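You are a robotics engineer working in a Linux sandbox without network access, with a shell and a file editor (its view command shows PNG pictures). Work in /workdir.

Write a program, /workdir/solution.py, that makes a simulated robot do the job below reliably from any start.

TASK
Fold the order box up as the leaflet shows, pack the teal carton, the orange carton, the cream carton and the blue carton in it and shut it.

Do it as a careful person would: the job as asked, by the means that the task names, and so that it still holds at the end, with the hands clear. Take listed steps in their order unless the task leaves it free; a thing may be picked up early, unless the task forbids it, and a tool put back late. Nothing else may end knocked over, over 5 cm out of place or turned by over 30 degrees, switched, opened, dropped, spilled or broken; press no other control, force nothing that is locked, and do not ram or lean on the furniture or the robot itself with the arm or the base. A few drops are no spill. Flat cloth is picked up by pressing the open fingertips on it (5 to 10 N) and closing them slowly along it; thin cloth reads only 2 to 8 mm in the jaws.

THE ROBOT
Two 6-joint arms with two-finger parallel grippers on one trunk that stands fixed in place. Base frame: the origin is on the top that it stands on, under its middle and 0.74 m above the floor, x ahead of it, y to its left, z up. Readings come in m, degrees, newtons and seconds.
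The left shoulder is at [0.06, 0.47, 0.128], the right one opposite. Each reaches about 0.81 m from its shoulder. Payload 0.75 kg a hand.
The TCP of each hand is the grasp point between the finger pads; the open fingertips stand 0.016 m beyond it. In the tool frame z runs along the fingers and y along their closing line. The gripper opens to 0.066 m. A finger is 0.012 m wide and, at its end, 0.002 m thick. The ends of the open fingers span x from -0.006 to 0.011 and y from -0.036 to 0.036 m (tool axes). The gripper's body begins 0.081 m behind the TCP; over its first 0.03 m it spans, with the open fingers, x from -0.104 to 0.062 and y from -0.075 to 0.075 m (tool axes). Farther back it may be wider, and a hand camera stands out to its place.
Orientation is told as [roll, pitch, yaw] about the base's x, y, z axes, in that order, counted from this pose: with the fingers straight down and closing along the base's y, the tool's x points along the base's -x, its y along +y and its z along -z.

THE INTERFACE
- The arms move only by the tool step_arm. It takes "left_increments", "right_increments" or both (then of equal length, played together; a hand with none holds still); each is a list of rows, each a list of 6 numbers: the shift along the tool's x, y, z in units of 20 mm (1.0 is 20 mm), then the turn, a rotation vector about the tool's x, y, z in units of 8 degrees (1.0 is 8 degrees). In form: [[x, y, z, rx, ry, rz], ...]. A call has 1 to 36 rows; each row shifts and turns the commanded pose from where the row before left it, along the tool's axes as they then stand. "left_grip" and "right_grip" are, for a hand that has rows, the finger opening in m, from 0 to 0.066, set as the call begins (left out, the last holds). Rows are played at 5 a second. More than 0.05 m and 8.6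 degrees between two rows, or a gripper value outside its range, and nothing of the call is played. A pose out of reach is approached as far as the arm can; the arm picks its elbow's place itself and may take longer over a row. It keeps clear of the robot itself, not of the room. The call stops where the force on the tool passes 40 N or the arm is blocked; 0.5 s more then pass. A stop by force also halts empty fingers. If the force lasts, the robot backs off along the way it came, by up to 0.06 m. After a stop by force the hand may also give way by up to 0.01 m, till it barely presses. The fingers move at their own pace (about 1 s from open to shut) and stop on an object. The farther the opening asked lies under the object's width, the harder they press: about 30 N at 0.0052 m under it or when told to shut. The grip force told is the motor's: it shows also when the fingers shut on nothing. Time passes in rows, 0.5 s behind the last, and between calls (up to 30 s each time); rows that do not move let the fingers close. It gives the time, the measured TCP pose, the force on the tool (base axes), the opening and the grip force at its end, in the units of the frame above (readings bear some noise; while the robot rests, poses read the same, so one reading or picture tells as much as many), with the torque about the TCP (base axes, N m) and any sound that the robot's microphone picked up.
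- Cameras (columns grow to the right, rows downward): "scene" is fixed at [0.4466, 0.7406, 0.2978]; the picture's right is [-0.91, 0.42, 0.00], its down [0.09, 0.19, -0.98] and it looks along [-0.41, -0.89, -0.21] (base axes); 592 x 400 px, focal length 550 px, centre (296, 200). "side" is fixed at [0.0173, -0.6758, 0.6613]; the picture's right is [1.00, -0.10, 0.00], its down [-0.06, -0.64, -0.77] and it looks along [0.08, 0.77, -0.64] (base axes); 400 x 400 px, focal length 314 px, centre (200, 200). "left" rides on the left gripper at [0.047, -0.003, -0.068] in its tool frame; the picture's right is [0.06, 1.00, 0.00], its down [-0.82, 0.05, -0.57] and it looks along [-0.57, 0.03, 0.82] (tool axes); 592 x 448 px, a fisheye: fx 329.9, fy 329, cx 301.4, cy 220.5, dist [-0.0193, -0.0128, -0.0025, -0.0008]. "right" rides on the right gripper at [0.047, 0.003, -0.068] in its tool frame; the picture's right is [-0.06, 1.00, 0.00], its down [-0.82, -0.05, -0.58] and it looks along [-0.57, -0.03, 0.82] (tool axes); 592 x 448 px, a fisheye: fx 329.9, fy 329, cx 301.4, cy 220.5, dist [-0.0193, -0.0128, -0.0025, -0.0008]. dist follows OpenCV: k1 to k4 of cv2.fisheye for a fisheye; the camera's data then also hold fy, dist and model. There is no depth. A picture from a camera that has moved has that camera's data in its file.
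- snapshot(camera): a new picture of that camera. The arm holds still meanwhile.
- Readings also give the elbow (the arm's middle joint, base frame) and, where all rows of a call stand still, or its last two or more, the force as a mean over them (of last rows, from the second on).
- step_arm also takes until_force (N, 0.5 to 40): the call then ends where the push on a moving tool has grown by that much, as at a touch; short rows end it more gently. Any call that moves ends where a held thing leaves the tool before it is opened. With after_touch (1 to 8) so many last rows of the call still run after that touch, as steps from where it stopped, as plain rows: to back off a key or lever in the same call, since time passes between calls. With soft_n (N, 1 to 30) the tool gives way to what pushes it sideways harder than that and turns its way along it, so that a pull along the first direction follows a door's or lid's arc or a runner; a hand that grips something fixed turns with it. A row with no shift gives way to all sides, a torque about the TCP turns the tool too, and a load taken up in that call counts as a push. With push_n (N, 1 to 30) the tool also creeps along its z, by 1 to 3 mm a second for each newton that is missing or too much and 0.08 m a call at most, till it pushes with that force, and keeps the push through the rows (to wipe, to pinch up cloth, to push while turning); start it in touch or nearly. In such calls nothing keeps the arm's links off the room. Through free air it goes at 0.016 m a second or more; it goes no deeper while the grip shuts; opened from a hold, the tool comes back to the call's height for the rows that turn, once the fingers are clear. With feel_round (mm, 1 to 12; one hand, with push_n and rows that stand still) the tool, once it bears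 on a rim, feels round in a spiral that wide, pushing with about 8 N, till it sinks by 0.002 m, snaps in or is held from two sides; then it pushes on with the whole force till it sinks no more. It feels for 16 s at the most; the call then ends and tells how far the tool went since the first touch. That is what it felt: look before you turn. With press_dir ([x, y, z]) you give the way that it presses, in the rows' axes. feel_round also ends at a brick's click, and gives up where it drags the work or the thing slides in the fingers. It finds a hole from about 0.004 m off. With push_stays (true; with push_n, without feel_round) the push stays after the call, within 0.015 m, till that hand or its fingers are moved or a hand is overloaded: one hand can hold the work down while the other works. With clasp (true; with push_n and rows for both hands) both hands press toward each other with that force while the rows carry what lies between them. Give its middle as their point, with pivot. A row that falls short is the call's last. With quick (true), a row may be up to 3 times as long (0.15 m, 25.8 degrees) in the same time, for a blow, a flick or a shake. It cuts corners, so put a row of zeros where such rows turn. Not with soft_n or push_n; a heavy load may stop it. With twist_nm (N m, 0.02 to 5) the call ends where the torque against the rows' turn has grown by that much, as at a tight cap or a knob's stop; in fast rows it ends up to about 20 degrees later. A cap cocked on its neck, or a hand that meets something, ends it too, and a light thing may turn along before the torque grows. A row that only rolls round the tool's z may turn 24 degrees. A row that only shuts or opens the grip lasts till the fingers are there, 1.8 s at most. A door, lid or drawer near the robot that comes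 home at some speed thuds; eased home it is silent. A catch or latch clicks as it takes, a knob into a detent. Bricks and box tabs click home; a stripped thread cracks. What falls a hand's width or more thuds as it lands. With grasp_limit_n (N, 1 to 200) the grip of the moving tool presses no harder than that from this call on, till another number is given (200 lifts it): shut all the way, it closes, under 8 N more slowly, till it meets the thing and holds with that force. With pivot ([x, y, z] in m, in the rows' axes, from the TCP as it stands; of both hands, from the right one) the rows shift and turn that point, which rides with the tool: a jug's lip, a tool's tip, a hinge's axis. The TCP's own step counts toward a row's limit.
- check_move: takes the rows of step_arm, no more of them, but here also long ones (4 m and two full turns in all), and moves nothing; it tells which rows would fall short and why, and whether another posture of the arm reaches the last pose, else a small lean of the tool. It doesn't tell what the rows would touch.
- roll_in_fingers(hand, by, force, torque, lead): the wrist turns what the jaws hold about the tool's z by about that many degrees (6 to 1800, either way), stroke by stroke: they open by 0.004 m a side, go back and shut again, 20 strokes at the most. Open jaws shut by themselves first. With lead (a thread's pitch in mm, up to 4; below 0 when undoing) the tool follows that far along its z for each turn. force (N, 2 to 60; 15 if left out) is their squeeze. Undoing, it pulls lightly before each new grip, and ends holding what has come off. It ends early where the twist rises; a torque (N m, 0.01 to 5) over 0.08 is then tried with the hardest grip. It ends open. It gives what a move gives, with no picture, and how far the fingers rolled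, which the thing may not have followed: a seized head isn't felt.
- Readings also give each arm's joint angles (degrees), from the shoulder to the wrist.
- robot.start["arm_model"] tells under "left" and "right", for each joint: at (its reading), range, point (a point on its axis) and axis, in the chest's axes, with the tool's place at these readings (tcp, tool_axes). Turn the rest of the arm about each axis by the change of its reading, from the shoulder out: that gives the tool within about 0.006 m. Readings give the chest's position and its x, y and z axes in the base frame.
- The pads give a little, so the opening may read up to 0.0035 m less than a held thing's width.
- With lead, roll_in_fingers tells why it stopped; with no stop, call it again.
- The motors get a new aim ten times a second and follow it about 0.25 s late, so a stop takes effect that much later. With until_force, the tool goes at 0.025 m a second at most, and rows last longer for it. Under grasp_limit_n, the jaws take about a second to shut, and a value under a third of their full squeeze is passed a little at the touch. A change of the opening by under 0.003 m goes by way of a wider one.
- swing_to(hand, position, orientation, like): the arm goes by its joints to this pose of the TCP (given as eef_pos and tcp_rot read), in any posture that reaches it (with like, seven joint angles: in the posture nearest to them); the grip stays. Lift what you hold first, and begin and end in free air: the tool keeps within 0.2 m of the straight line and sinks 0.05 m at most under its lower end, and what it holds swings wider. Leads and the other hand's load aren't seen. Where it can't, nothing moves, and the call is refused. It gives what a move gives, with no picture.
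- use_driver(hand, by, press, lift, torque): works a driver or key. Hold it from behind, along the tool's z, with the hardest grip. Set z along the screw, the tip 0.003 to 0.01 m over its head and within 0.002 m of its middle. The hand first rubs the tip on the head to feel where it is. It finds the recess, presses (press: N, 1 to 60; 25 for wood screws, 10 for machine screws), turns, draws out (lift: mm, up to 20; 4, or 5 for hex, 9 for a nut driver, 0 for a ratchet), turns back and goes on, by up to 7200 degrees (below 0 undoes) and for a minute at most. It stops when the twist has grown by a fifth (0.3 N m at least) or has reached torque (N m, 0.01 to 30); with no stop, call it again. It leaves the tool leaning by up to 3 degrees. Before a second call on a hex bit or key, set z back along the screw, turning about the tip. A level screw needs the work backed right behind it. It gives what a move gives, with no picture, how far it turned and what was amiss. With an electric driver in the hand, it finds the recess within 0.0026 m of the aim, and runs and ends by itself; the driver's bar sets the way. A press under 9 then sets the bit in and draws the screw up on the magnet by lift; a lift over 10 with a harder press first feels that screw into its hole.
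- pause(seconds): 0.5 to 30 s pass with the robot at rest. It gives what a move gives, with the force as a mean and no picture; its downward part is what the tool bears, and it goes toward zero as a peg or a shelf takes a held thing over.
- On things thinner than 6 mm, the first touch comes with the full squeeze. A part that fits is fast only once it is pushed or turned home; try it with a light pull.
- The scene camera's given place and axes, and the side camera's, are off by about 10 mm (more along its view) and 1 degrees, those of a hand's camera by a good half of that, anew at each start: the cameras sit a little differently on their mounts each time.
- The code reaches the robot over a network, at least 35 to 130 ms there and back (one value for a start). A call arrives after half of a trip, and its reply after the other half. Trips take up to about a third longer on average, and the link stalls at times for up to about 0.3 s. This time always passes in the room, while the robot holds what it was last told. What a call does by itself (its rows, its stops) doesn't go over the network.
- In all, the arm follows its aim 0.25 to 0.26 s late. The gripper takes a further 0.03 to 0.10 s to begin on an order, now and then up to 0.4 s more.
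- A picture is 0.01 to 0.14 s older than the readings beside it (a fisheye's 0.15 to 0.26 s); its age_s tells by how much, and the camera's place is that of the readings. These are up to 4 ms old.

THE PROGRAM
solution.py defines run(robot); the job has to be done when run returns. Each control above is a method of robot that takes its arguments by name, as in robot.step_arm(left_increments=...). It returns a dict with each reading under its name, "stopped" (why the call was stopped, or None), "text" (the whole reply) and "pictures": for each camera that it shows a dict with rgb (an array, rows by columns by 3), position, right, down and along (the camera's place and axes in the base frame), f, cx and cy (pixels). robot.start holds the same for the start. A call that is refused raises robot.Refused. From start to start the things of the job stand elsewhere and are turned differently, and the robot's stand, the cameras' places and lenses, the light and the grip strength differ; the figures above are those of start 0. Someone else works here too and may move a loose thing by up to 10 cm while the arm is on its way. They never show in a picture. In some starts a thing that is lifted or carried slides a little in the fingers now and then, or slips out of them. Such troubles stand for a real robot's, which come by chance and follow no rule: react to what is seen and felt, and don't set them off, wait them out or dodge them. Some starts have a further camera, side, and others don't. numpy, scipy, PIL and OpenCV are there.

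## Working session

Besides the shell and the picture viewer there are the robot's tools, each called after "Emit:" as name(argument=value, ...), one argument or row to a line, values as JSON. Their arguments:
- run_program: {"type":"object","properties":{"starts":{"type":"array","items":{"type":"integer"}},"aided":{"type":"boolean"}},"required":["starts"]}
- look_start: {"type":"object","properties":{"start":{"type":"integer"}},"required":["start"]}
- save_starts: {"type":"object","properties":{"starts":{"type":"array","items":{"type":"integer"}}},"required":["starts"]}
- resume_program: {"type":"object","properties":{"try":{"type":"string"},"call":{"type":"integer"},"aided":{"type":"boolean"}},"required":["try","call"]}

Start 0 reads:
t: 0.0
left_eef_pos: [0.3041, 0.2874, 0.2916]
left_tcp_rot: [0.6, 0.9, -0.1]
left_wrist_force: [0.1, -0.6, 0.9]
left_moment: [-0.02, -0.02, -0.02]
left_grip_width: 0.066
left_grasp_force: 0.1
left_joint angles: [36.7, -8.6, 0.0, 87.5, 0.1, 102.2, 36.6]
left_elbow: [0.0709, 0.4609, 0.4341]
right_eef_pos: [0.3515, -0.0235, 0.2047]
right_tcp_rot: [-0.7, 0.5, 0.4]
right_wrist_force: [-0.3, -0.5, -0.4]
right_moment: [-0.01, -0.01, -0.01]
right_grip_width: 0.066
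right_grasp_force: 0.0
right_joint angles: [56.8, 46.5, 0.0, 21.3, 0.1, 113.1, 56.4]
right_elbow: [0.2021, -0.253, 0.2912]
chest position: [0.0001, 0.0, 0.1277]
chest axes: [[1.0, 0.0, 0.0], [0.0, 1.0, 0.0], [0.0, 0.0, 1.0]]
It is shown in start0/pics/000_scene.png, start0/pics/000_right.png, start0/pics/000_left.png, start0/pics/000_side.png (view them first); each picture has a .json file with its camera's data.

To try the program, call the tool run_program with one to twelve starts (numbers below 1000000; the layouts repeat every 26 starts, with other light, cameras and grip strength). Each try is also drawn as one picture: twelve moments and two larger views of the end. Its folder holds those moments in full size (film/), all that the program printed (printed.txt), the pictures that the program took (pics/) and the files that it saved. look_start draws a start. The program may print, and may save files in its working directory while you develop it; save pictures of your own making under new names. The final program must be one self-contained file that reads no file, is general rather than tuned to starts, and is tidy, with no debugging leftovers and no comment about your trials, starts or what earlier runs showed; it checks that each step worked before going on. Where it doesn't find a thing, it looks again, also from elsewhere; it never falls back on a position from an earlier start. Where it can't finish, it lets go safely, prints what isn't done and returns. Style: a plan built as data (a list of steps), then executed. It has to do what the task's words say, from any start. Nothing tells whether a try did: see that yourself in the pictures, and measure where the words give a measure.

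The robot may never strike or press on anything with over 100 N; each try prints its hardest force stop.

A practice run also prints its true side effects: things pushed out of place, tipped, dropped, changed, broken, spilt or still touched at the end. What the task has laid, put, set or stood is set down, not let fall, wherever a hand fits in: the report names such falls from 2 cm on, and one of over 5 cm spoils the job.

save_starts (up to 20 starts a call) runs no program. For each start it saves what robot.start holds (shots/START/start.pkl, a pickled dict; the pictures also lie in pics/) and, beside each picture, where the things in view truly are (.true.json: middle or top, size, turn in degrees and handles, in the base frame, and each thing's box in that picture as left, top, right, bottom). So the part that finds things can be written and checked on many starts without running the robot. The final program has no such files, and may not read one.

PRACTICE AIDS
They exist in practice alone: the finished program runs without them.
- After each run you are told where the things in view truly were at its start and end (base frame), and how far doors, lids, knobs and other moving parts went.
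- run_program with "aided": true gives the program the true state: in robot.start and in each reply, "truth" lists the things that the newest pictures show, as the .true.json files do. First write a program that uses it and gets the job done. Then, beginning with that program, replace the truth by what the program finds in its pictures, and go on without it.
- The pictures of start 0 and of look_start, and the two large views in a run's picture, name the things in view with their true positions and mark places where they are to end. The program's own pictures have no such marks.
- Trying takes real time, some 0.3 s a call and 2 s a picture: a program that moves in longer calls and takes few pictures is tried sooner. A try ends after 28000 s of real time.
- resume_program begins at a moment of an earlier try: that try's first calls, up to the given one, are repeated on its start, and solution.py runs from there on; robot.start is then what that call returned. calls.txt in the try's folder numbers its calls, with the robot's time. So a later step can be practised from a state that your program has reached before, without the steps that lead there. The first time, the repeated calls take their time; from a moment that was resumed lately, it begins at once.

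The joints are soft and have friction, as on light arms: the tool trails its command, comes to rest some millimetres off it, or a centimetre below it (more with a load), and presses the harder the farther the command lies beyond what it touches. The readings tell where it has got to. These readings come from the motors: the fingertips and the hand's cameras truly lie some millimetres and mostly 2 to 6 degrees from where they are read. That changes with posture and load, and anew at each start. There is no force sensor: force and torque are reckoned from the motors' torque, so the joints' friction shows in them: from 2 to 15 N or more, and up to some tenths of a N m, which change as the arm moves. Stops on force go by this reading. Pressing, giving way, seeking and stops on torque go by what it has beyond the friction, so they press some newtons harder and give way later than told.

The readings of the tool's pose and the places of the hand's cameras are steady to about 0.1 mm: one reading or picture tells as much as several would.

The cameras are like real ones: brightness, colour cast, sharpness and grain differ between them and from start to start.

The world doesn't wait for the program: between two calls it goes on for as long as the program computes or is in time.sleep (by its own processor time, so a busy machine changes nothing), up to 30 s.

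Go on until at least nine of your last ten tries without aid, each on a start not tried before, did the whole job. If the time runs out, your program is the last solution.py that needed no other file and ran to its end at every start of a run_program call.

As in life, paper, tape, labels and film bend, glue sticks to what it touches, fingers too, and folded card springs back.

```bash
cd /workdir; ls -laR . | head -50; cat start0/pics/*.json; nproc; free -g; python3 -c "import numpy, scipy, cv2, PIL; print(numpy.__version__, scipy.__version__, cv2.__version__, PIL.__version__)"; pip list 2>/dev/null
```

```text
.:
total 16
drwxr-xr-x  4 agent agent 4096 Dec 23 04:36 .
drwxr-xr-x 22 root  root  4096 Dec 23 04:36 ..
drwxr-xr-x  2 agent agent 4096 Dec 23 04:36 pics
drwxr-xr-x  3 agent agent 4096 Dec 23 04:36 start0

./pics:
total 8
drwxr-xr-x 2 agent agent 4096 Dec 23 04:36 .
drwxr-xr-x 4 agent agent 4096 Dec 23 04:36 ..

./start0:
total 12
drwxr-xr-x 3 agent agent 4096 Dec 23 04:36 .
drwxr-xr-x 4 agent agent 4096 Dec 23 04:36 ..
drwxr-xr-x 2 agent agent 4096 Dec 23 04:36 pics

./start0/pics:
total 1412
drwxr-xr-x 2 agent agent   4096 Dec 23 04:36 .
drwxr-xr-x 3 agent agent   4096 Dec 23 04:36 ..
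-rw-r--r-- 1 agent agent    274 Jan  1  1970 000_left.json
-rw-r--r-- 1 agent agent 388897 Jan  1  1970 000_left.png
-rw-r--r-- 1 agent agent    280 Jan  1  1970 000_right.json
-rw-r--r-- 1 agent agent 388873 Jan  1  1970 000_right.png
-rw-r--r-- 1 agent agent    197 Jan  1  1970 000_scene.json
-rw-r--r-- 1 agent agent 338702 Jan  1  1970 000_scene.png
-rw-r--r-- 1 agent agent    198 Jan  1  1970 000_side.json
-rw-r--r-- 1 agent agent 300572 Jan  1  1970 000_side.png
{"position": [0.2589, 0.2843, 0.36], "right": [-0.0577, 0.9982, 0.0109], "down": [0.8258, 0.0416, 0.5625], "along": [0.561, 0.0415, -0.8268], "f": 329.9, "cx": 301.4, "cy": 220.5, "fy": 329.0, "dist": [-0.0193, -0.0128, -0.0025, -0.0008], "model": "fisheye", "age_s": 0.222}{"position": [0.3074, -0.0193, 0.2728], "right": [0.0523, 0.9986, -0.0133], "down": [0.8219, -0.0354, 0.5686], "along": [0.5672, -0.0407, -0.8226], "f": 329.9, "cx": 301.4, "cy": 220.5, "fy": 329.0, "dist": [-0.0193, -0.0128, -0.0025, -0.0008], "model": "fisheye", "age_s": 0.224}{"position": [0.4466, 0.7406, 0.2978], "right": [-0.9065, 0.4222, 0.0], "down": [0.0871, 0.1871, -0.9785], "along": [-0.4131, -0.887, -0.2064], "f": 549.5, "cx": 296.0, "cy": 200.0, "age_s": 0.107}{"position": [0.0173, -0.6758, 0.6613], "right": [0.9951, -0.0986, 0.0], "down": [-0.063, -0.6364, -0.7688], "along": [0.0758, 0.7651, -0.6395], "f": 313.5, "cx": 200.0, "cy": 200.0, "age_s": 0.089}2
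               total        used        free      shared  buff/cache   available
Mem:               3           0           3           0           0           3
Swap:              0           0           0
2.3.5 1.16.1 4.12.0 12.3.0
```

View /workdir/start0/pics/000_scene.png

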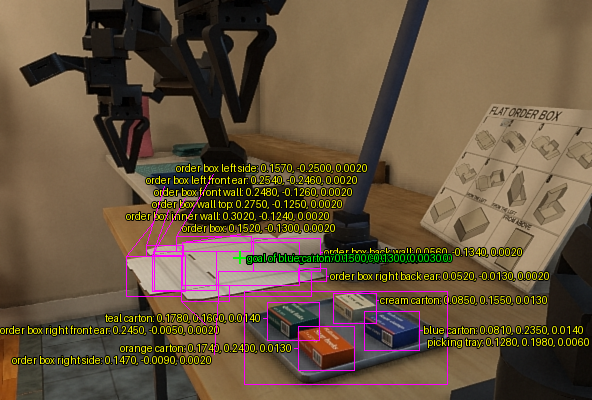

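View /workdir/start0/pics/000_right.png

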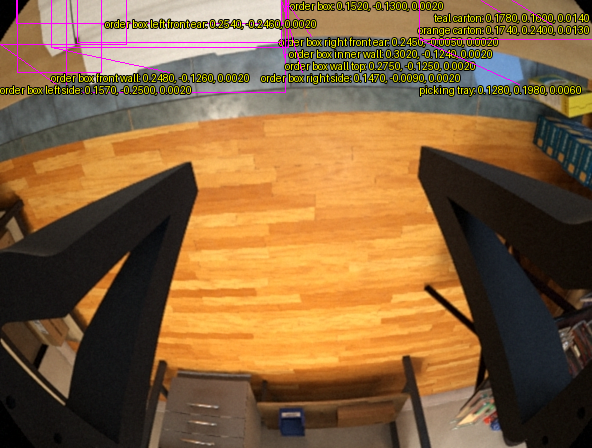

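View /workdir/start0/pics/000_left.png

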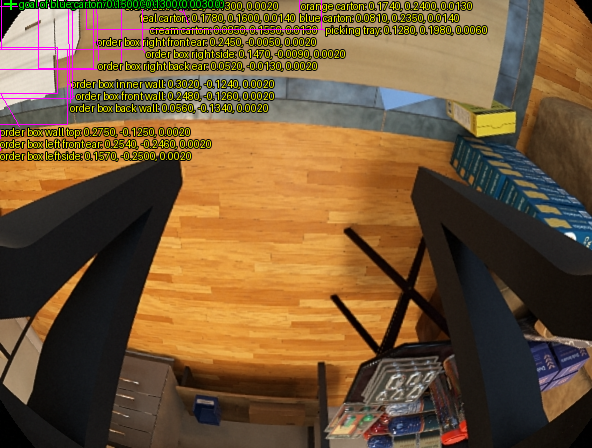

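View /workdir/start0/pics/000_side.png

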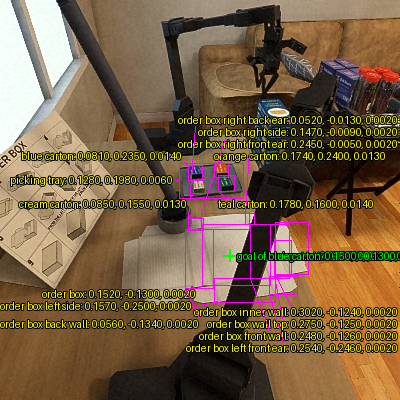

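Emit:
save_starts(
  starts=[0,1,2,3,4,5,6,7,8,9,10,11,12,13,14,15,16,17,18,19],
)

```text
shots/0: start.pkl, pics/000_scene.true.json, pics/000_right.true.json, pics/000_left.true.json, pics/000_side.true.json
shots/1: start.pkl, pics/000_scene.true.json, pics/000_right.true.json, pics/000_left.true.json, pics/000_side.true.json
shots/2: start.pkl, pics/000_scene.true.json, pics/000_right.true.json, pics/000_left.true.json, pics/000_side.true.json
shots/3: start.pkl, pics/000_scene.true.json, pics/000_right.true.json, pics/000_left.true.json, pics/000_side.true.json
shots/4: start.pkl, pics/000_scene.true.json, pics/000_right.true.json, pics/000_left.true.json, pics/000_side.true.json
shots/5: start.pkl, pics/000_scene.true.json, pics/000_right.true.json, pics/000_left.true.json, pics/000_side.true.json
shots/6: start.pkl, pics/000_scene.true.json, pics/000_right.true.json, pics/000_left.true.json, pics/000_side.true.json
shots/7: start.pkl, pics/000_scene.true.json, pics/000_right.true.json, pics/000_left.true.json, pics/000_side.true.json
shots/8: start.pkl, pics/000_scene.true.json, pics/000_right.true.json, pics/000_left.true.json, pics/000_side.true.json
shots/9: start.pkl, pics/000_scene.true.json, pics/000_right.true.json, pics/000_left.true.json, pics/000_side.true.json
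shots/10: start.pkl, pics/000_scene.true.json, pics/000_right.true.json, pics/000_left.true.json, pics/000_side.true.json
shots/11: start.pkl, pics/000_scene.true.json, pics/000_right.true.json, pics/000_left.true.json, pics/000_side.true.json
shots/12: start.pkl, pics/000_scene.true.json, pics/000_right.true.json, pics/000_left.true.json, pics/000_side.true.json
shots/13: start.pkl, pics/000_scene.true.json, pics/000_right.true.json, pics/000_left.true.json, pics/000_side.true.json
shots/14: start.pkl, pics/000_scene.true.json, pics/000_right.true.json, pics/000_left.true.json, pics/000_side.true.json
shots/15: start.pkl, pics/000_scene.true.json, pics/000_right.true.json, pics/000_left.true.json, pics/000_side.true.json
shots/16: start.pkl, pics/000_scene.true.json, pics/000_right.true.json, pics/000_left.true.json, pics/000_side.true.json
shots/17: start.pkl, pics/000_scene.true.json, pics/000_right.true.json, pics/000_left.true.json, pics/000_side.true.json
shots/18: start.pkl, pics/000_scene.true.json, pics/000_right.true.json, pics/000_left.true.json, pics/000_side.true.json
shots/19: start.pkl, pics/000_scene.true.json, pics/000_right.true.json, pics/000_left.true.json, pics/000_side.true.json
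```

Emit:
save_starts(
  starts=[20,21,22,23,24,25,26,27],
)

```text
shots/20: start.pkl, pics/000_scene.true.json, pics/000_right.true.json, pics/000_left.true.json, pics/000_side.true.json
shots/21: start.pkl, pics/000_scene.true.json, pics/000_right.true.json, pics/000_left.true.json, pics/000_side.true.json
shots/22: start.pkl, pics/000_scene.true.json, pics/000_right.true.json, pics/000_left.true.json, pics/000_side.true.json
shots/23: start.pkl, pics/000_scene.true.json, pics/000_right.true.json, pics/000_left.true.json, pics/000_side.true.json
shots/24: start.pkl, pics/000_scene.true.json, pics/000_right.true.json, pics/000_left.true.json, pics/000_side.true.json
shots/25: start.pkl, pics/000_scene.true.json, pics/000_right.true.json, pics/000_left.true.json, pics/000_side.true.json
shots/26: start.pkl, pics/000_scene.true.json, pics/000_right.true.json, pics/000_left.true.json, pics/000_side.true.json
shots/27: start.pkl, pics/000_scene.true.json, pics/000_right.true.json, pics/000_left.true.json, pics/000_side.true.json
```

```bash
cd /workdir; ls shots/0 shots/0/pics; cat shots/0/pics/000_scene.true.json; echo; python3 -c "
import pickle
d=pickle.load(open('shots/0/start.pkl','rb'))
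for k,v in d.items():
    if k=='pictures':
        for c,p in v.items(): print(c,{kk:(vv if kk!='rgb' else vv.shape) for kk,vv in p.items()})
    else: print(k,v)
"
```

```text
shots/0:
pics
start.pkl

shots/0/pics:
000_left.json
000_left.png
000_left.true.json
000_right.json
000_right.png
000_right.true.json
000_scene.json
000_scene.png
000_scene.true.json
000_side.json
000_side.png
000_side.true.json
{"time_s": 0.0, "things": [{"name": "order box", "centre": [0.152, -0.13, 0.002], "size": [0.193, 0.143, 0.003], "yaw": 92.0, "tilt": 0, "foot_top_z": [0.0, 0.003], "box": [182, 242, 299, 285]}, {"name": "teal carton", "centre": [0.178, 0.16, 0.014], "size": [0.058, 0.042, 0.02], "yaw": 96.0, "tilt": 0, "foot_top_z": [0.004, 0.024], "box": [267, 302, 319, 340]}, {"name": "order box inside", "top": [0.15, -0.13, 0.003], "size": [0.166, 0.106], "yaw": 92.0}, {"name": "orange carton", "centre": [0.174, 0.24, 0.013], "size": [0.062, 0.04, 0.018], "yaw": 90.0, "tilt": 0, "foot_top_z": [0.004, 0.022], "box": [298, 326, 354, 370]}, {"name": "cream carton", "centre": [0.085, 0.155, 0.013], "size": [0.05, 0.036, 0.018], "yaw": 90.0, "tilt": 0, "foot_top_z": [0.004, 0.022], "box": [333, 293, 376, 323]}, {"name": "blue carton", "centre": [0.081, 0.235, 0.014], "size": [0.054, 0.04, 0.02], "yaw": 96.0, "tilt": 0, "foot_top_z": [0.004, 0.024], "box": [364, 311, 419, 350]}, {"name": "order box right front ear", "centre": [0.245, -0.005, 0.002], "handles": [[0.267, -0.009, 0.002]], "moves": "turns", "axis": [0.04, -1.0, 0.0], "pivot": [0.215, -0.006, 0.002], "now": -0.0, "shut_open": [90.0, 0.0], "box": [181, 285, 229, 301]}, {"name": "order box inner wall", "centre": [0.302, -0.124, 0.002], "handles": [[0.318, -0.123, 0.002]], "moves": "turns", "axis": [0.04, -1.0, 0.0], "pivot": [0.278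, -0.125, 0.002], "now": -0.0, "shut_open": [90.0, 0.0], "box": [126, 256, 181, 296]}, {"name": "order box wall top", "centre": [0.275, -0.125, 0.002], "moves": "turns", "axis": [0.04, -1.0, 0.0], "pivot": [0.272, -0.125, 0.002], "now": -0.0, "shut_open": [90.0, 0.0], "box": [152, 255, 185, 291]}, {"name": "order box front wall", "centre": [0.248, -0.126, 0.002], "moves": "turns", "axis": [0.04, -1.0, 0.0], "pivot": [0.224, -0.127, 0.002], "now": -0.0, "shut_open": [90.0, 0.0], "box": [154, 251, 216, 290]}, {"name": "order box right side", "centre": [0.147, -0.009, 0.002], "moves": "turns", "axis": [1.0, 0.04, 0.0], "pivot": [0.148, -0.033, 0.002], "now": 0.0, "shut_open": [90.0, 0.0], "box": [218, 271, 311, 296]}, {"name": "order box left front ear", "centre": [0.254, -0.246, 0.002], "handles": [[0.277, -0.236, 0.002]], "moves": "turns", "axis": [0.04, -1.0, 0.0], "pivot": [0.225, -0.248, 0.002], "now": -0.0, "shut_open": [90.0, 0.0], "box": [146, 245, 183, 256]}, {"name": "picking tray", "centre": [0.128, 0.198, 0.006], "size": [0.17, 0.2, 0.012], "yaw": 93.0, "tilt": 0, "foot_top_z": [0.0, 0.012], "box": [244, 291, 447, 384]}, {"name": "order box right back ear", "centre": [0.052, -0.013, 0.002], "handles": [[0.032, -0.018, 0.002]], "moves": "turns", "axis": [-0.04, 1.0, 0.0], "pivot": [0.079, -0.012, 0.002], "now": 0.0, "shut_open": [90.0, 0.0], "box": [298, 268, 326, 281]}, {"name": "order box left side", "centre": [0.157, -0.25, 0.002], "moves": "turns", "axis": [-1.0, -0.04, 0.0], "pivot": [0.156, -0.226, 0.002], "now": 0.0, "shut_open": [90.0, 0.0], "box": [176, 236, 251, 251]}, {"name": "order box back wall", "centre": [0.056, -0.134, 0.002], "moves": "turns", "axis": [-0.04, 1.0, 0.0], "pivot": [0.081, -0.133, 0.002], "now": -0.0, "shut_open": [90.0, 0.0], "box":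 [253, 238, 320, 271]}]}
stopped None
text t: 0.0
left_eef_pos: [0.3041, 0.2874, 0.2916]
left_tcp_rot: [0.6, 0.9, -0.1]
left_wrist_force: [0.1, -0.6, 0.9]
left_moment: [-0.02, -0.02, -0.02]
left_grip_width: 0.066
left_grasp_force: 0.1
left_joint angles: [36.7, -8.6, 0.0, 87.5, 0.1, 102.2, 36.6]
left_elbow: [0.0709, 0.4609, 0.4341]
right_eef_pos: [0.3515, -0.0235, 0.2047]
right_tcp_rot: [-0.7, 0.5, 0.4]
right_wrist_force: [-0.3, -0.5, -0.4]
right_moment: [-0.01, -0.01, -0.01]
right_grip_width: 0.066
right_grasp_force: 0.0
right_joint angles: [56.8, 46.5, 0.0, 21.3, 0.1, 113.1, 56.4]
right_elbow: [0.2021, -0.253, 0.2912]
chest position: [0.0001, 0.0, 0.1277]
chest axes: [[1.0, 0.0, 0.0], [0.0, 1.0, 0.0], [0.0, 0.0, 1.0]]
t 0.0
left_eef_pos [0.3041, 0.2874, 0.2916]
left_tcp_rot [0.6, 0.9, -0.1]
left_wrist_force [0.1, -0.6, 0.9]
left_moment [-0.02, -0.02, -0.02]
left_grip_width 0.066
left_grasp_force 0.1
left_joint angles [36.7, -8.6, 0.0, 87.5, 0.1, 102.2, 36.6]
left_elbow [0.0709, 0.4609, 0.4341]
right_eef_pos [0.3515, -0.0235, 0.2047]
right_tcp_rot [-0.7, 0.5, 0.4]
right_wrist_force [-0.3, -0.5, -0.4]
right_moment [-0.01, -0.01, -0.01]
right_grip_width 0.066
right_grasp_force 0.0
right_joint angles [56.8, 46.5, 0.0, 21.3, 0.1, 113.1, 56.4]
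right_elbow [0.2021, -0.253, 0.2912]
chest position [0.0001, 0.0, 0.1277]
chest axes [[1.0, 0.0, 0.0], [0.0, 1.0, 0.0], [0.0, 0.0, 1.0]]
scene {'position': array([0.4466, 0.7406, 0.2978]), 'right': array([-0.9065,  0.4222,  0.    ]), 'down': array([ 0.0871,  0.1871, -0.9785]), 'along': array([-0.4131, -0.887 , -0.2064]), 'f': 549.5, 'cx': 296.0, 'cy': 200.0, 'age_s': 0.107, 'rgb': (400, 592, 3)}
right {'position': array([ 0.3074, -0.0193,  0.2728]), 'right': array([ 0.0523,  0.9986, -0.0133]), 'down': array([ 0.8219, -0.0354,  0.5686]), 'along': array([ 0.5672, -0.0407, -0.8226]), 'f': 329.9, 'cx': 301.4, 'cy': 220.5, 'fy': 329.0, 'dist': array([-0.0193, -0.0128, -0.0025, -0.0008]), 'model': 'fisheye', 'age_s': 0.224, 'rgb': (448, 592, 3)}
left {'position': array([0.2589, 0.2843, 0.36  ]), 'right': array([-0.0577,  0.9982,  0.0109]), 'down': array([0.8258, 0.0416, 0.5625]), 'along': array([ 0.561 ,  0.0415, -0.8268]), 'f': 329.9, 'cx': 301.4, 'cy': 220.5, 'fy': 329.0, 'dist': array([-0.0193, -0.0128, -0.0025, -0.0008]), 'model': 'fisheye', 'age_s': 0.222, 'rgb': (448, 592, 3)}
side {'position': array([ 0.0173, -0.6758,  0.6613]), 'right': array([ 0.9951, -0.0986,  0.    ]), 'down': array([-0.063 , -0.6364, -0.7688]), 'along': array([ 0.0758,  0.7651, -0.6395]), 'f': 313.5, 'cx': 200.0, 'cy': 200.0, 'age_s': 0.089, 'rgb': (400, 400, 3)}
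arm_model {'left': {'at': [36.72, -8.56, 0.0, 87.48, 0.1, 102.2, 36.62], 'range': [[-175.0, 175.0], [-104.0, 70.0], [0.0, 0.0], [2.0, 178.0], [-175.0, 175.0], [-105.0, 126.0], [-175.0, 175.0]], 'point': [[0.06, 0.47, -0.048], [0.06, 0.47, 0.0], [0.06, 0.47, 0.0], [0.0714, 0.4615, 0.3056], [0.2287, 0.3441, 0.344], [0.3074, 0.2855, 0.3632], [0.3056, 0.2865, 0.2585]], 'axis': [[0.0, 0.0, -1.0], [0.598, 0.8015, 0.0], [0.0, 0.0, 0.0], [0.598, 0.8015, 0.0], [-0.7866, 0.5868, -0.1923], [0.5982, 0.8013, -0.0017], [0.0166, -0.0102, 0.9998]], 'slides': [False, False, False, False, False, False, False], 'tcp': [0.3041, 0.2875, 0.1635], 'tool_axes': [[-0.9999, 0.0013, 0.0158], [0.0015, 0.9999, 0.0102], [-0.0158, 0.0102, -0.9998]]}, 'right': {'at': [56.84, 46.54, 0.0, 21.29, 0.06, 113.08, 56.37], 'range': [[-175.0, 175.0], [-104.0, 70.0], [0.0, 0.0], [2.0, 178.0], [-175.0, 175.0], [-105.0, 126.0], [-175.0, 175.0]], 'point': [[0.06, -0.47, -0.048], [0.06, -0.47, 0.0], [0.06, -0.47, 0.0], [0.2015, -0.2534, 0.1632], [0.3028, -0.0984, 0.2386], [0.3535, -0.0208, 0.2764], [0.3525, -0.0222, 0.1717]], 'axis': [[0.0, 0.0, 1.0], [-0.8372, 0.547, 0.0], [0.0, 0.0, 0.0], [-0.8372, 0.547, 0.0], [0.5065, 0.7753, 0.3774], [-0.8374, 0.5466, 0.001], [-0.0095, -0.0128, -0.9999]], 'slides': [False, False, False, False, False, False, False], 'tcp': [0.3516, -0.0234, 0.0767], 'tool_axes': [[-0.9999, -0.0078, 0.0088], [-0.0079, 0.9999, -0.0127], [-0.0087, -0.0128, -0.9999]]}}
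```

```bash
cd /workdir; mkdir -p tmp; python3 -c "
import pickle, cv2, numpy as np, json
ims=[]
for s in range(28):
    d=pickle.load(open(f'shots/{s}/start.pkl','rb'))
    ims.append(d['pictures']['scene']['rgb'][:,:,::-1])
    p=d['pictures']
    print(s, list(p), p['scene']['position'], p['scene']['along'], p['scene']['f'], d['left_eef_pos'], d['right_eef_pos'], d['arm_model']['left']['point'][0], d['chest position'])
for k in range(0,28,9):
    g=ims[k:k+9]
    while len(g)<9: g.append(np.zeros_like(ims[0]))
    cv2.imwrite(f'tmp/scene{k}.png', np.vstack([np.hstack(g[i:i+3]) for i in (0,3,6)]))
"
python3 -c "
import json,glob
for s in range(28):
    T={}
    for f in glob.glob(f'shots/{s}/pics/*.true.json'):
        for t in json.load(open(f))['things']: T[t['name']]=t
    print(s, [(n[:6],t['centre'],t['size'],t['yaw']) for n,t in T.items() if n in('order box','picking tray')], sorted(set(n for n in T if not n.startswith('order box') and 'carton' not in n)))
    print('     ', [(n[:4],t['centre'],t['size'],t['yaw']) for n,t in sorted(T.items()) if 'carton' in n])
"
```

```text
0 ['scene', 'right', 'left', 'side'] [0.4466 0.7406 0.2978] [-0.4131 -0.887  -0.2064] 549.5 [0.3041, 0.2874, 0.2916] [0.3515, -0.0235, 0.2047] [0.06, 0.47, -0.048] [0.0001, 0.0, 0.1277]
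1 ['scene', 'right', 'left', 'side'] [0.9528 0.9018 0.455 ] [-0.6205 -0.744  -0.2478] 549.5 [0.2809, 0.3847, 0.3248] [0.3946, -0.4691, 0.2022] [0.06, 0.47, -0.048] [0.0002, -0.0001, 0.1281]
2 ['scene', 'right', 'left', 'side'] [-0.747  -0.7554  0.6566] [ 0.758   0.5038 -0.4143] 549.5 [0.3959, 0.4709, 0.246] [0.4061, -0.425, 0.2532] [0.06, 0.47, -0.048] [-0.0001, 0.0, 0.1281]
3 ['scene', 'right', 'left', 'side'] [-0.4863 -0.5335  0.3955] [ 0.7926  0.5251 -0.3098] 541.0 [0.3963, 0.4706, 0.2616] [0.3213, -0.3965, 0.2687] [0.06, 0.47, -0.048] [-0.0, -0.0001, 0.128]
4 ['scene', 'right', 'left', 'side'] [0.2572 0.9356 0.3918] [-0.1158 -0.955  -0.2732] 549.5 [0.3807, 0.4388, 0.2745] [0.3947, -0.4699, 0.2019] [0.06, 0.47, -0.048] [0.0001, 0.0001, 0.1281]
5 ['scene', 'right', 'left', 'side'] [0.6662 1.0416 0.4853] [-0.4339 -0.8467 -0.3081] 549.5 [0.3132, 0.2774, 0.321] [0.2874, -0.0085, 0.2025] [0.06, 0.47, -0.048] [-0.0001, 0.0002, 0.1281]
6 ['scene', 'right', 'left', 'side'] [-0.2766  0.7522  0.522 ] [ 0.5325 -0.7496 -0.3932] 435.6 [0.3946, 0.4708, 0.2021] [0.275, -0.3967, 0.3275] [0.06, 0.47, -0.048] [0.0001, 0.0002, 0.128]
7 ['scene', 'right', 'left', 'side'] [-0.538   0.9999  0.6592] [ 0.5584 -0.7317 -0.3908] 549.5 [0.3963, 0.4713, 0.2768] [0.3669, -0.4164, 0.2839] [0.06, 0.47, -0.048] [-0.0001, 0.0, 0.128]
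8 ['scene', 'right', 'left', 'side'] [0.6932 0.9937 0.5573] [-0.462  -0.8061 -0.3699] 549.5 [0.3583, 0.3207, 0.2947] [0.3518, -0.0202, 0.1999] [0.06, 0.47, -0.048] [0.0, -0.0, 0.1278]
9 ['scene', 'right', 'left', 'side'] [ 0.4621 -0.882   0.3639] [-0.3689  0.891  -0.2647] 549.5 [0.2874, -0.0118, 0.2022] [0.2727, -0.3571, 0.2586] [0.06, 0.47, -0.048] [0.0001, -0.0001, 0.128]
10 ['scene', 'right', 'left', 'side'] [0.28   0.938  0.4103] [-0.0707 -0.9473 -0.3125] 549.5 [0.3958, 0.4684, 0.2571] [0.3031, -0.4187, 0.2646] [0.06, 0.47, -0.048] [0.0001, 0.0, 0.128]
11 ['scene', 'right', 'left', 'side'] [0.0233 0.7564 0.5224] [ 0.2179 -0.8701 -0.442 ] 506.2 [0.2872, -0.0059, 0.2033] [0.279, -0.3693, 0.3242] [0.06, 0.47, -0.048] [-0.0, -0.0, 0.1281]
12 ['scene', 'right', 'left', 'side'] [0.743  0.7036 0.4889] [-0.624  -0.691  -0.3649] 549.5 [0.3143, 0.4832, 0.2442] [0.3947, -0.4695, 0.2022] [0.06, 0.47, -0.048] [-0.0002, 0.0, 0.128]
13 ['scene', 'right', 'left', 'side'] [0.5894 0.0547 1.3472] [-0.3897 -0.0579 -0.9191] 549.5 [0.3949, 0.4233, 0.2682] [0.2867, 0.0018, 0.2029] [0.06, 0.47, -0.048] [0.0, -0.0001, 0.1279]
14 ['scene', 'right', 'left', 'side'] [-0.3469  0.7611  0.4617] [ 0.5852 -0.7379 -0.3361] 441.3 [0.3948, 0.4688, 0.2018] [0.2742, -0.3726, 0.3142] [0.06, 0.47, -0.048] [-0.0001, 0.0, 0.1282]
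15 ['scene', 'right', 'left', 'side'] [-0.3803  0.7657  0.3768] [ 0.6146 -0.7494 -0.2463] 432.3 [0.3945, 0.4691, 0.2017] [0.3221, -0.4101, 0.3033] [0.06, 0.47, -0.048] [-0.0001, -0.0, 0.128]
16 ['scene', 'right', 'left', 'side'] [1.1588 0.6049 0.6448] [-0.744  -0.5406 -0.3926] 549.5 [0.4246, 0.397, 0.233] [0.3948, -0.4704, 0.2022] [0.06, 0.47, -0.048] [0.0001, -0.0, 0.128]
17 ['scene', 'right', 'left', 'side'] [0.7865 0.7032 0.4682] [-0.6602 -0.6746 -0.33  ] 549.5 [0.3147, 0.483, 0.2355] [0.2865, 0.0116, 0.203] [0.06, 0.47, -0.048] [-0.0, 0.0002, 0.1281]
18 ['scene', 'right', 'left', 'side'] [-0.3913 -0.6615  0.461 ] [ 0.5218  0.7686 -0.37  ] 549.5 [0.3495, 0.0417, 0.2239] [0.277, -0.3141, 0.3372] [0.06, 0.47, -0.048] [0.0001, -0.0, 0.1282]
19 ['scene', 'right', 'left', 'side'] [-0.4777 -0.6554  0.4639] [ 0.5943  0.7155 -0.3673] 549.5 [0.3964, 0.4714, 0.2805] [0.2575, -0.377, 0.287] [0.06, 0.47, -0.048] [0.0001, 0.0001, 0.128]
20 ['scene', 'right', 'left', 'side'] [0.717 0.64  0.456] [-0.6157 -0.7043 -0.3533] 549.5 [0.2891, 0.3981, 0.2736] [0.3944, -0.4693, 0.2018] [0.06, 0.47, -0.048] [-0.0001, 0.0001, 0.128]
21 ['scene', 'right', 'left', 'side'] [0.43   0.8111 0.3744] [-0.3585 -0.8797 -0.3124] 549.5 [0.2692, 0.3637, 0.2935] [0.3948, -0.4702, 0.2024] [0.06, 0.47, -0.048] [-0.0, 0.0001, 0.1282]
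22 ['scene', 'right', 'left', 'side'] [-0.6596  0.4721  0.3203] [ 0.8008 -0.5695 -0.1856] 545.5 [0.3946, 0.469, 0.2024] [0.313, -0.4837, 0.3139] [0.06, 0.47, -0.048] [-0.0, 0.0001, 0.128]
23 ['scene', 'right', 'left', 'side'] [0.5433 0.7705 0.2964] [-0.5096 -0.8412 -0.1808] 549.5 [0.2868, 0.3403, 0.3207] [0.2875, 0.0054, 0.2032] [0.06, 0.47, -0.048] [0.0, -0.0, 0.128]
24 ['scene', 'right', 'left', 'side'] [-0.4753 -0.6375  0.4819] [ 0.7368  0.5663 -0.3693] 490.8 [0.3946, 0.4684, 0.2019] [0.3859, -0.4635, 0.3053] [0.06, 0.47, -0.048] [0.0001, -0.0, 0.1281]
25 ['scene', 'right', 'left', 'side'] [0.7641 0.6221 0.4298] [-0.6172 -0.7179 -0.3219] 549.5 [0.3357, 0.414, 0.2729] [0.3949, -0.4692, 0.2023] [0.06, 0.47, -0.048] [0.0, 0.0001, 0.1282]
26 ['scene', 'right', 'left', 'side'] [0.7937 0.3901 0.3309] [-0.8065 -0.5423 -0.2356] 549.5 [0.3055, 0.286, 0.2997] [0.3519, -0.0216, 0.2058] [0.06, 0.47, -0.048] [0.0, -0.0001, 0.1281]
27 ['scene', 'right', 'left', 'side'] [ 0.3535 -0.7623  0.4174] [-0.3323  0.8565 -0.3949] 477.1 [0.3492, 0.4422, 0.2687] [0.2871, -0.003, 0.2029] [0.06, 0.47, -0.048] [0.0001, 0.0, 0.1281]
0 [('order ', [0.152, -0.13, 0.002], [0.193, 0.143, 0.003], 92.0), ('pickin', [0.128, 0.198, 0.006], [0.17, 0.2, 0.012], 93.0)] ['picking tray']
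      [('blue', [0.081, 0.235, 0.014], [0.054, 0.04, 0.02], 96.0), ('crea', [0.085, 0.155, 0.013], [0.05, 0.036, 0.018], 90.0), ('oran', [0.174, 0.24, 0.013], [0.062, 0.04, 0.018], 90.0), ('teal', [0.178, 0.16, 0.014], [0.058, 0.042, 0.02], 96.0)]
1 [('order ', [0.17, -0.095, 0.002], [0.193, 0.143, 0.003], 110.0), ('pickin', [0.133, 0.196, 0.006], [0.17, 0.2, 0.012], 91.0)] ['picking tray']
      [('blue', [0.087, 0.235, 0.014], [0.054, 0.04, 0.02], 94.0), ('crea', [0.088, 0.155, 0.013], [0.05, 0.036, 0.018], 88.0), ('oran', [0.18, 0.236, 0.013], [0.062, 0.04, 0.018], 88.0), ('teal', [0.181, 0.156, 0.014], [0.058, 0.042, 0.02], 94.0)]
2 [('order ', [0.154, 0.023, 0.002], [0.193, 0.143, 0.003], -84.0), ('pickin', [0.126, -0.24, 0.006], [0.17, 0.2, 0.012], -95.0)] ['picking tray']
      [('blue', [0.168, -0.284, 0.014], [0.054, 0.04, 0.02], -92.0), ('crea', [0.175, -0.204, 0.013], [0.05, 0.036, 0.018], -98.0), ('oran', [0.075, -0.276, 0.013], [0.062, 0.04, 0.018], -98.0), ('teal', [0.082, -0.196, 0.014], [0.058, 0.042, 0.02], -92.0)]
3 [('order ', [0.163, 0.032, 0.002], [0.193, 0.143, 0.003], -84.0), ('pickin', [0.127, -0.25, 0.006], [0.17, 0.2, 0.012], -90.0)] ['picking tray']
      [('blue', [0.172, -0.29, 0.014], [0.054, 0.04, 0.02], -87.0), ('crea', [0.173, -0.21, 0.013], [0.05, 0.036, 0.018], -93.0), ('oran', [0.079, -0.29, 0.013], [0.062, 0.04, 0.018], -93.0), ('teal', [0.08, -0.21, 0.014], [0.058, 0.042, 0.02], -87.0)]
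4 [('order ', [0.14, -0.13, 0.002], [0.193, 0.143, 0.003], 87.0), ('pickin', [0.13, 0.217, 0.006], [0.17, 0.2, 0.012], 92.0)] ['picking tray']
      [('blue', [0.083, 0.255, 0.014], [0.054, 0.04, 0.02], 95.0), ('crea', [0.086, 0.175, 0.013], [0.05, 0.036, 0.018], 89.0), ('oran', [0.176, 0.258, 0.013], [0.062, 0.04, 0.018], 89.0), ('teal', [0.179, 0.179, 0.014], [0.058, 0.042, 0.02], 95.0)]
5 [('order ', [0.164, -0.141, 0.002], [0.193, 0.143, 0.003], 111.0), ('pickin', [0.153, 0.209, 0.006], [0.17, 0.2, 0.012], 72.0)] ['picking tray']
      [('blue', [0.123, 0.261, 0.014], [0.054, 0.04, 0.02], 75.0), ('crea', [0.098, 0.184, 0.013], [0.05, 0.036, 0.018], 69.0), ('oran', [0.211, 0.232, 0.013], [0.062, 0.04, 0.018], 69.0), ('teal', [0.187, 0.156, 0.014], [0.058, 0.042, 0.02], 75.0)]
6 [('order ', [0.188, 0.041, 0.002], [0.193, 0.143, 0.003], -106.0), ('pickin', [0.126, -0.209, 0.006], [0.17, 0.2, 0.012], -97.0)] ['picking tray']
      [('blue', [0.166, -0.254, 0.014], [0.054, 0.04, 0.02], -94.0), ('crea', [0.175, -0.174, 0.013], [0.05, 0.036, 0.018], -100.0), ('oran', [0.074, -0.243, 0.013], [0.062, 0.04, 0.018], -100.0), ('teal', [0.083, -0.164, 0.014], [0.058, 0.042, 0.02], -94.0)]
7 [('order ', [0.135, 0.042, 0.002], [0.193, 0.143, 0.003], -90.0), ('pickin', [0.114, -0.247, 0.006], [0.17, 0.2, 0.012], -96.0)] ['picking tray']
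      [('blue', [0.154, -0.292, 0.014], [0.054, 0.04, 0.02], -93.0), ('crea', [0.163, -0.212, 0.013], [0.05, 0.036, 0.018], -99.0), ('oran', [0.062, -0.281, 0.013], [0.062, 0.04, 0.018], -99.0), ('teal', [0.071, -0.202, 0.014], [0.058, 0.042, 0.02], -93.0)]
8 [('order ', [0.153, -0.128, 0.002], [0.193, 0.143, 0.003], 76.0), ('pickin', [0.127, 0.192, 0.006], [0.17, 0.2, 0.012], 90.0)] ['picking tray']
      [('blue', [0.082, 0.232, 0.014], [0.054, 0.04, 0.02], 93.0), ('crea', [0.082, 0.152, 0.013], [0.05, 0.036, 0.018], 87.0), ('oran', [0.175, 0.232, 0.013], [0.062, 0.04, 0.018], 87.0), ('teal', [0.175, 0.152, 0.014], [0.058, 0.042, 0.02], 93.0)]
9 [('order ', [0.136, 0.029, 0.002], [0.193, 0.143, 0.003], -89.0)] []
      [('blue', [0.131, -0.293, 0.014], [0.054, 0.04, 0.02], -104.0), ('crea', [0.154, -0.217, 0.013], [0.05, 0.036, 0.018], -110.0), ('oran', [0.041, -0.267, 0.013], [0.062, 0.04, 0.018], -110.0), ('teal', [0.064, -0.19, 0.014], [0.058, 0.042, 0.02], -104.0)]
10 [('order ', [0.177, 0.067, 0.002], [0.193, 0.143, 0.003], -64.0), ('pickin', [0.109, -0.271, 0.006], [0.17, 0.2, 0.012], -91.0)] ['picking tray']
      [('blue', [0.153, -0.312, 0.014], [0.054, 0.04, 0.02], -88.0), ('crea', [0.155, -0.232, 0.013], [0.05, 0.036, 0.018], -94.0), ('oran', [0.06, -0.309, 0.013], [0.062, 0.04, 0.018], -94.0), ('teal', [0.062, -0.23, 0.014], [0.058, 0.042, 0.02], -88.0)]
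11 [('order ', [0.152, 0.035, 0.002], [0.193, 0.143, 0.003], -78.0)] []
      [('blue', [0.153, -0.297, 0.014], [0.054, 0.04, 0.02], -98.0), ('crea', [0.168, -0.219, 0.013], [0.05, 0.036, 0.018], -104.0), ('oran', [0.062, -0.28, 0.013], [0.062, 0.04, 0.018], -104.0), ('teal', [0.077, -0.201, 0.014], [0.058, 0.042, 0.02], -98.0)]
12 [('order ', [0.148, -0.087, 0.002], [0.193, 0.143, 0.003], 84.0), ('pickin', [0.146, 0.204, 0.006], [0.17, 0.2, 0.012], 74.0)] ['picking tray']
      [('blue', [0.114, 0.255, 0.014], [0.054, 0.04, 0.02], 77.0), ('crea', [0.092, 0.178, 0.013], [0.05, 0.036, 0.018], 71.0), ('oran', [0.204, 0.229, 0.013], [0.062, 0.04, 0.018], 71.0), ('teal', [0.181, 0.152, 0.014], [0.058, 0.042, 0.02], 77.0)]
13 [('order ', [0.158, -0.134, 0.002], [0.193, 0.143, 0.003], 99.0), ('pickin', [0.15, 0.193, 0.006], [0.17, 0.2, 0.012], 79.0)] ['picking tray']
      [('blue', [0.114, 0.241, 0.014], [0.054, 0.04, 0.02], 82.0), ('crea', [0.098, 0.162, 0.013], [0.05, 0.036, 0.018], 76.0), ('oran', [0.205, 0.222, 0.013], [0.062, 0.04, 0.018], 76.0), ('teal', [0.189, 0.144, 0.014], [0.058, 0.042, 0.02], 82.0)]
14 [('order ', [0.153, 0.02, 0.002], [0.193, 0.143, 0.003], -81.0), ('pickin', [0.128, -0.249, 0.006], [0.17, 0.2, 0.012], -88.0)] ['picking tray']
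      [('blue', [0.174, -0.287, 0.014], [0.054, 0.04, 0.02], -85.0), ('crea', [0.172, -0.207, 0.013], [0.05, 0.036, 0.018], -91.0), ('oran', [0.081, -0.29, 0.013], [0.062, 0.04, 0.018], -91.0), ('teal', [0.079, -0.21, 0.014], [0.058, 0.042, 0.02], -85.0)]
15 [('order ', [0.189, 0.057, 0.002], [0.193, 0.143, 0.003], -104.0), ('pickin', [0.119, -0.252, 0.006], [0.17, 0.2, 0.012], -101.0)] ['picking tray']
      [('blue', [0.156, -0.3, 0.014], [0.054, 0.04, 0.02], -98.0), ('crea', [0.171, -0.221, 0.013], [0.05, 0.036, 0.018], -104.0), ('oran', [0.064, -0.281, 0.013], [0.062, 0.04, 0.018], -104.0), ('teal', [0.08, -0.203, 0.014], [0.058, 0.042, 0.02], -98.0)]
16 [('order ', [0.172, -0.137, 0.002], [0.193, 0.143, 0.003], 108.0), ('pickin', [0.128, 0.214, 0.006], [0.17, 0.2, 0.012], 94.0)] ['picking tray']
      [('blue', [0.08, 0.25, 0.014], [0.054, 0.04, 0.02], 97.0), ('crea', [0.086, 0.171, 0.013], [0.05, 0.036, 0.018], 91.0), ('oran', [0.173, 0.257, 0.013], [0.062, 0.04, 0.018], 91.0), ('teal', [0.179, 0.178, 0.014], [0.058, 0.042, 0.02], 97.0)]
17 [('order ', [0.163, -0.058, 0.002], [0.193, 0.143, 0.003], 92.0), ('pickin', [0.134, 0.193, 0.006], [0.17, 0.2, 0.012], 82.0)] ['picking tray']
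      [('blue', [0.095, 0.239, 0.014], [0.054, 0.04, 0.02], 85.0), ('crea', [0.084, 0.159, 0.013], [0.05, 0.036, 0.018], 79.0), ('oran', [0.187, 0.226, 0.013], [0.062, 0.04, 0.018], 79.0), ('teal', [0.176, 0.147, 0.014], [0.058, 0.042, 0.02], 85.0)]
18 [('order ', [0.106, 0.151, 0.002], [0.193, 0.143, 0.003], -87.0), ('pickin', [0.124, -0.188, 0.006], [0.17, 0.2, 0.012], -100.0)] ['picking tray']
      [('blue', [0.162, -0.235, 0.014], [0.054, 0.04, 0.02], -97.0), ('crea', [0.175, -0.156, 0.013], [0.05, 0.036, 0.018], -103.0), ('oran', [0.07, -0.219, 0.013], [0.062, 0.04, 0.018], -103.0), ('teal', [0.083, -0.141, 0.014], [0.058, 0.042, 0.02], -97.0)]
19 [('order ', [0.121, 0.146, 0.002], [0.193, 0.143, 0.003], -88.0), ('pickin', [0.059, -0.202, 0.006], [0.17, 0.2, 0.012], -105.0)] ['picking tray']
      [('blue', [0.092, -0.252, 0.014], [0.054, 0.04, 0.02], -102.0), ('crea', [0.113, -0.175, 0.013], [0.05, 0.036, 0.018], -108.0), ('oran', [0.002, -0.227, 0.013], [0.062, 0.04, 0.018], -108.0), ('teal', [0.024, -0.15, 0.014], [0.058, 0.042, 0.02], -102.0)]
20 [('order ', [0.134, -0.085, 0.002], [0.193, 0.143, 0.003], 90.0), ('pickin', [0.132, 0.196, 0.006], [0.17, 0.2, 0.012], 68.0)] ['picking tray']
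      [('blue', [0.105, 0.25, 0.014], [0.054, 0.04, 0.02], 71.0), ('crea', [0.076, 0.175, 0.013], [0.05, 0.036, 0.018], 65.0), ('oran', [0.192, 0.215, 0.013], [0.062, 0.04, 0.018], 65.0), ('teal', [0.162, 0.141, 0.014], [0.058, 0.042, 0.02], 71.0)]
21 [('order ', [0.156, -0.092, 0.002], [0.193, 0.143, 0.003], 92.0), ('pickin', [0.142, 0.216, 0.006], [0.17, 0.2, 0.012], 88.0)] ['picking tray']
      [('blue', [0.098, 0.257, 0.014], [0.054, 0.04, 0.02], 91.0), ('crea', [0.095, 0.177, 0.013], [0.05, 0.036, 0.018], 85.0), ('oran', [0.191, 0.254, 0.013], [0.062, 0.04, 0.018], 85.0), ('teal', [0.188, 0.174, 0.014], [0.058, 0.042, 0.02], 91.0)]
22 [('order ', [0.185, 0.025, 0.002], [0.193, 0.143, 0.003], -119.0), ('pickin', [0.119, -0.245, 0.006], [0.17, 0.2, 0.012], -86.0)] ['picking tray']
      [('blue', [0.167, -0.282, 0.014], [0.054, 0.04, 0.02], -83.0), ('crea', [0.161, -0.202, 0.013], [0.05, 0.036, 0.018], -89.0), ('oran', [0.074, -0.289, 0.013], [0.062, 0.04, 0.018], -89.0), ('teal', [0.068, -0.209, 0.014], [0.058, 0.042, 0.02], -83.0)]
23 [('order ', [0.147, -0.063, 0.002], [0.193, 0.143, 0.003], 94.0), ('pickin', [0.131, 0.197, 0.006], [0.17, 0.2, 0.012], 91.0)] ['picking tray']
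      [('blue', [0.085, 0.236, 0.014], [0.054, 0.04, 0.02], 94.0), ('crea', [0.086, 0.156, 0.013], [0.05, 0.036, 0.018], 88.0), ('oran', [0.178, 0.237, 0.013], [0.062, 0.04, 0.018], 88.0), ('teal', [0.179, 0.157, 0.014], [0.058, 0.042, 0.02], 94.0)]
24 [('order ', [0.165, 0.116, 0.002], [0.193, 0.143, 0.003], -100.0)] []
      [('blue', [0.156, -0.237, 0.014], [0.054, 0.04, 0.02], -93.0), ('crea', [0.165, -0.157, 0.013], [0.05, 0.036, 0.018], -99.0), ('oran', [0.064, -0.226, 0.013], [0.062, 0.04, 0.018], -99.0), ('teal', [0.073, -0.147, 0.014], [0.058, 0.042, 0.02], -93.0)]
25 [('order ', [0.182, -0.095, 0.002], [0.193, 0.143, 0.003], 103.0), ('pickin', [0.137, 0.194, 0.006], [0.17, 0.2, 0.012], 81.0)] ['picking tray']
      [('blue', [0.098, 0.24, 0.014], [0.054, 0.04, 0.02], 84.0), ('crea', [0.086, 0.161, 0.013], [0.05, 0.036, 0.018], 78.0), ('oran', [0.19, 0.226, 0.013], [0.062, 0.04, 0.018], 78.0), ('teal', [0.178, 0.147, 0.014], [0.058, 0.042, 0.02], 84.0)]
26 [('order ', [0.152, -0.13, 0.002], [0.193, 0.143, 0.003], 92.0), ('pickin', [0.128, 0.198, 0.006], [0.17, 0.2, 0.012], 93.0)] ['picking tray']
      [('blue', [0.081, 0.235, 0.014], [0.054, 0.04, 0.02], 96.0), ('crea', [0.085, 0.155, 0.013], [0.05, 0.036, 0.018], 90.0), ('oran', [0.174, 0.24, 0.013], [0.062, 0.04, 0.018], 90.0), ('teal', [0.178, 0.16, 0.014], [0.058, 0.042, 0.02], 96.0)]
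27 [('order ', [0.17, -0.095, 0.002], [0.193, 0.143, 0.003], 110.0), ('pickin', [0.133, 0.196, 0.006], [0.17, 0.2, 0.012], 91.0)] ['picking tray']
      [('blue', [0.087, 0.235, 0.014], [0.054, 0.04, 0.02], 94.0), ('crea', [0.088, 0.155, 0.013], [0.05, 0.036, 0.018], 88.0), ('oran', [0.18, 0.236, 0.013], [0.062, 0.04, 0.018], 88.0), ('teal', [0.181, 0.156, 0.014], [0.058, 0.042, 0.02], 94.0)]
```

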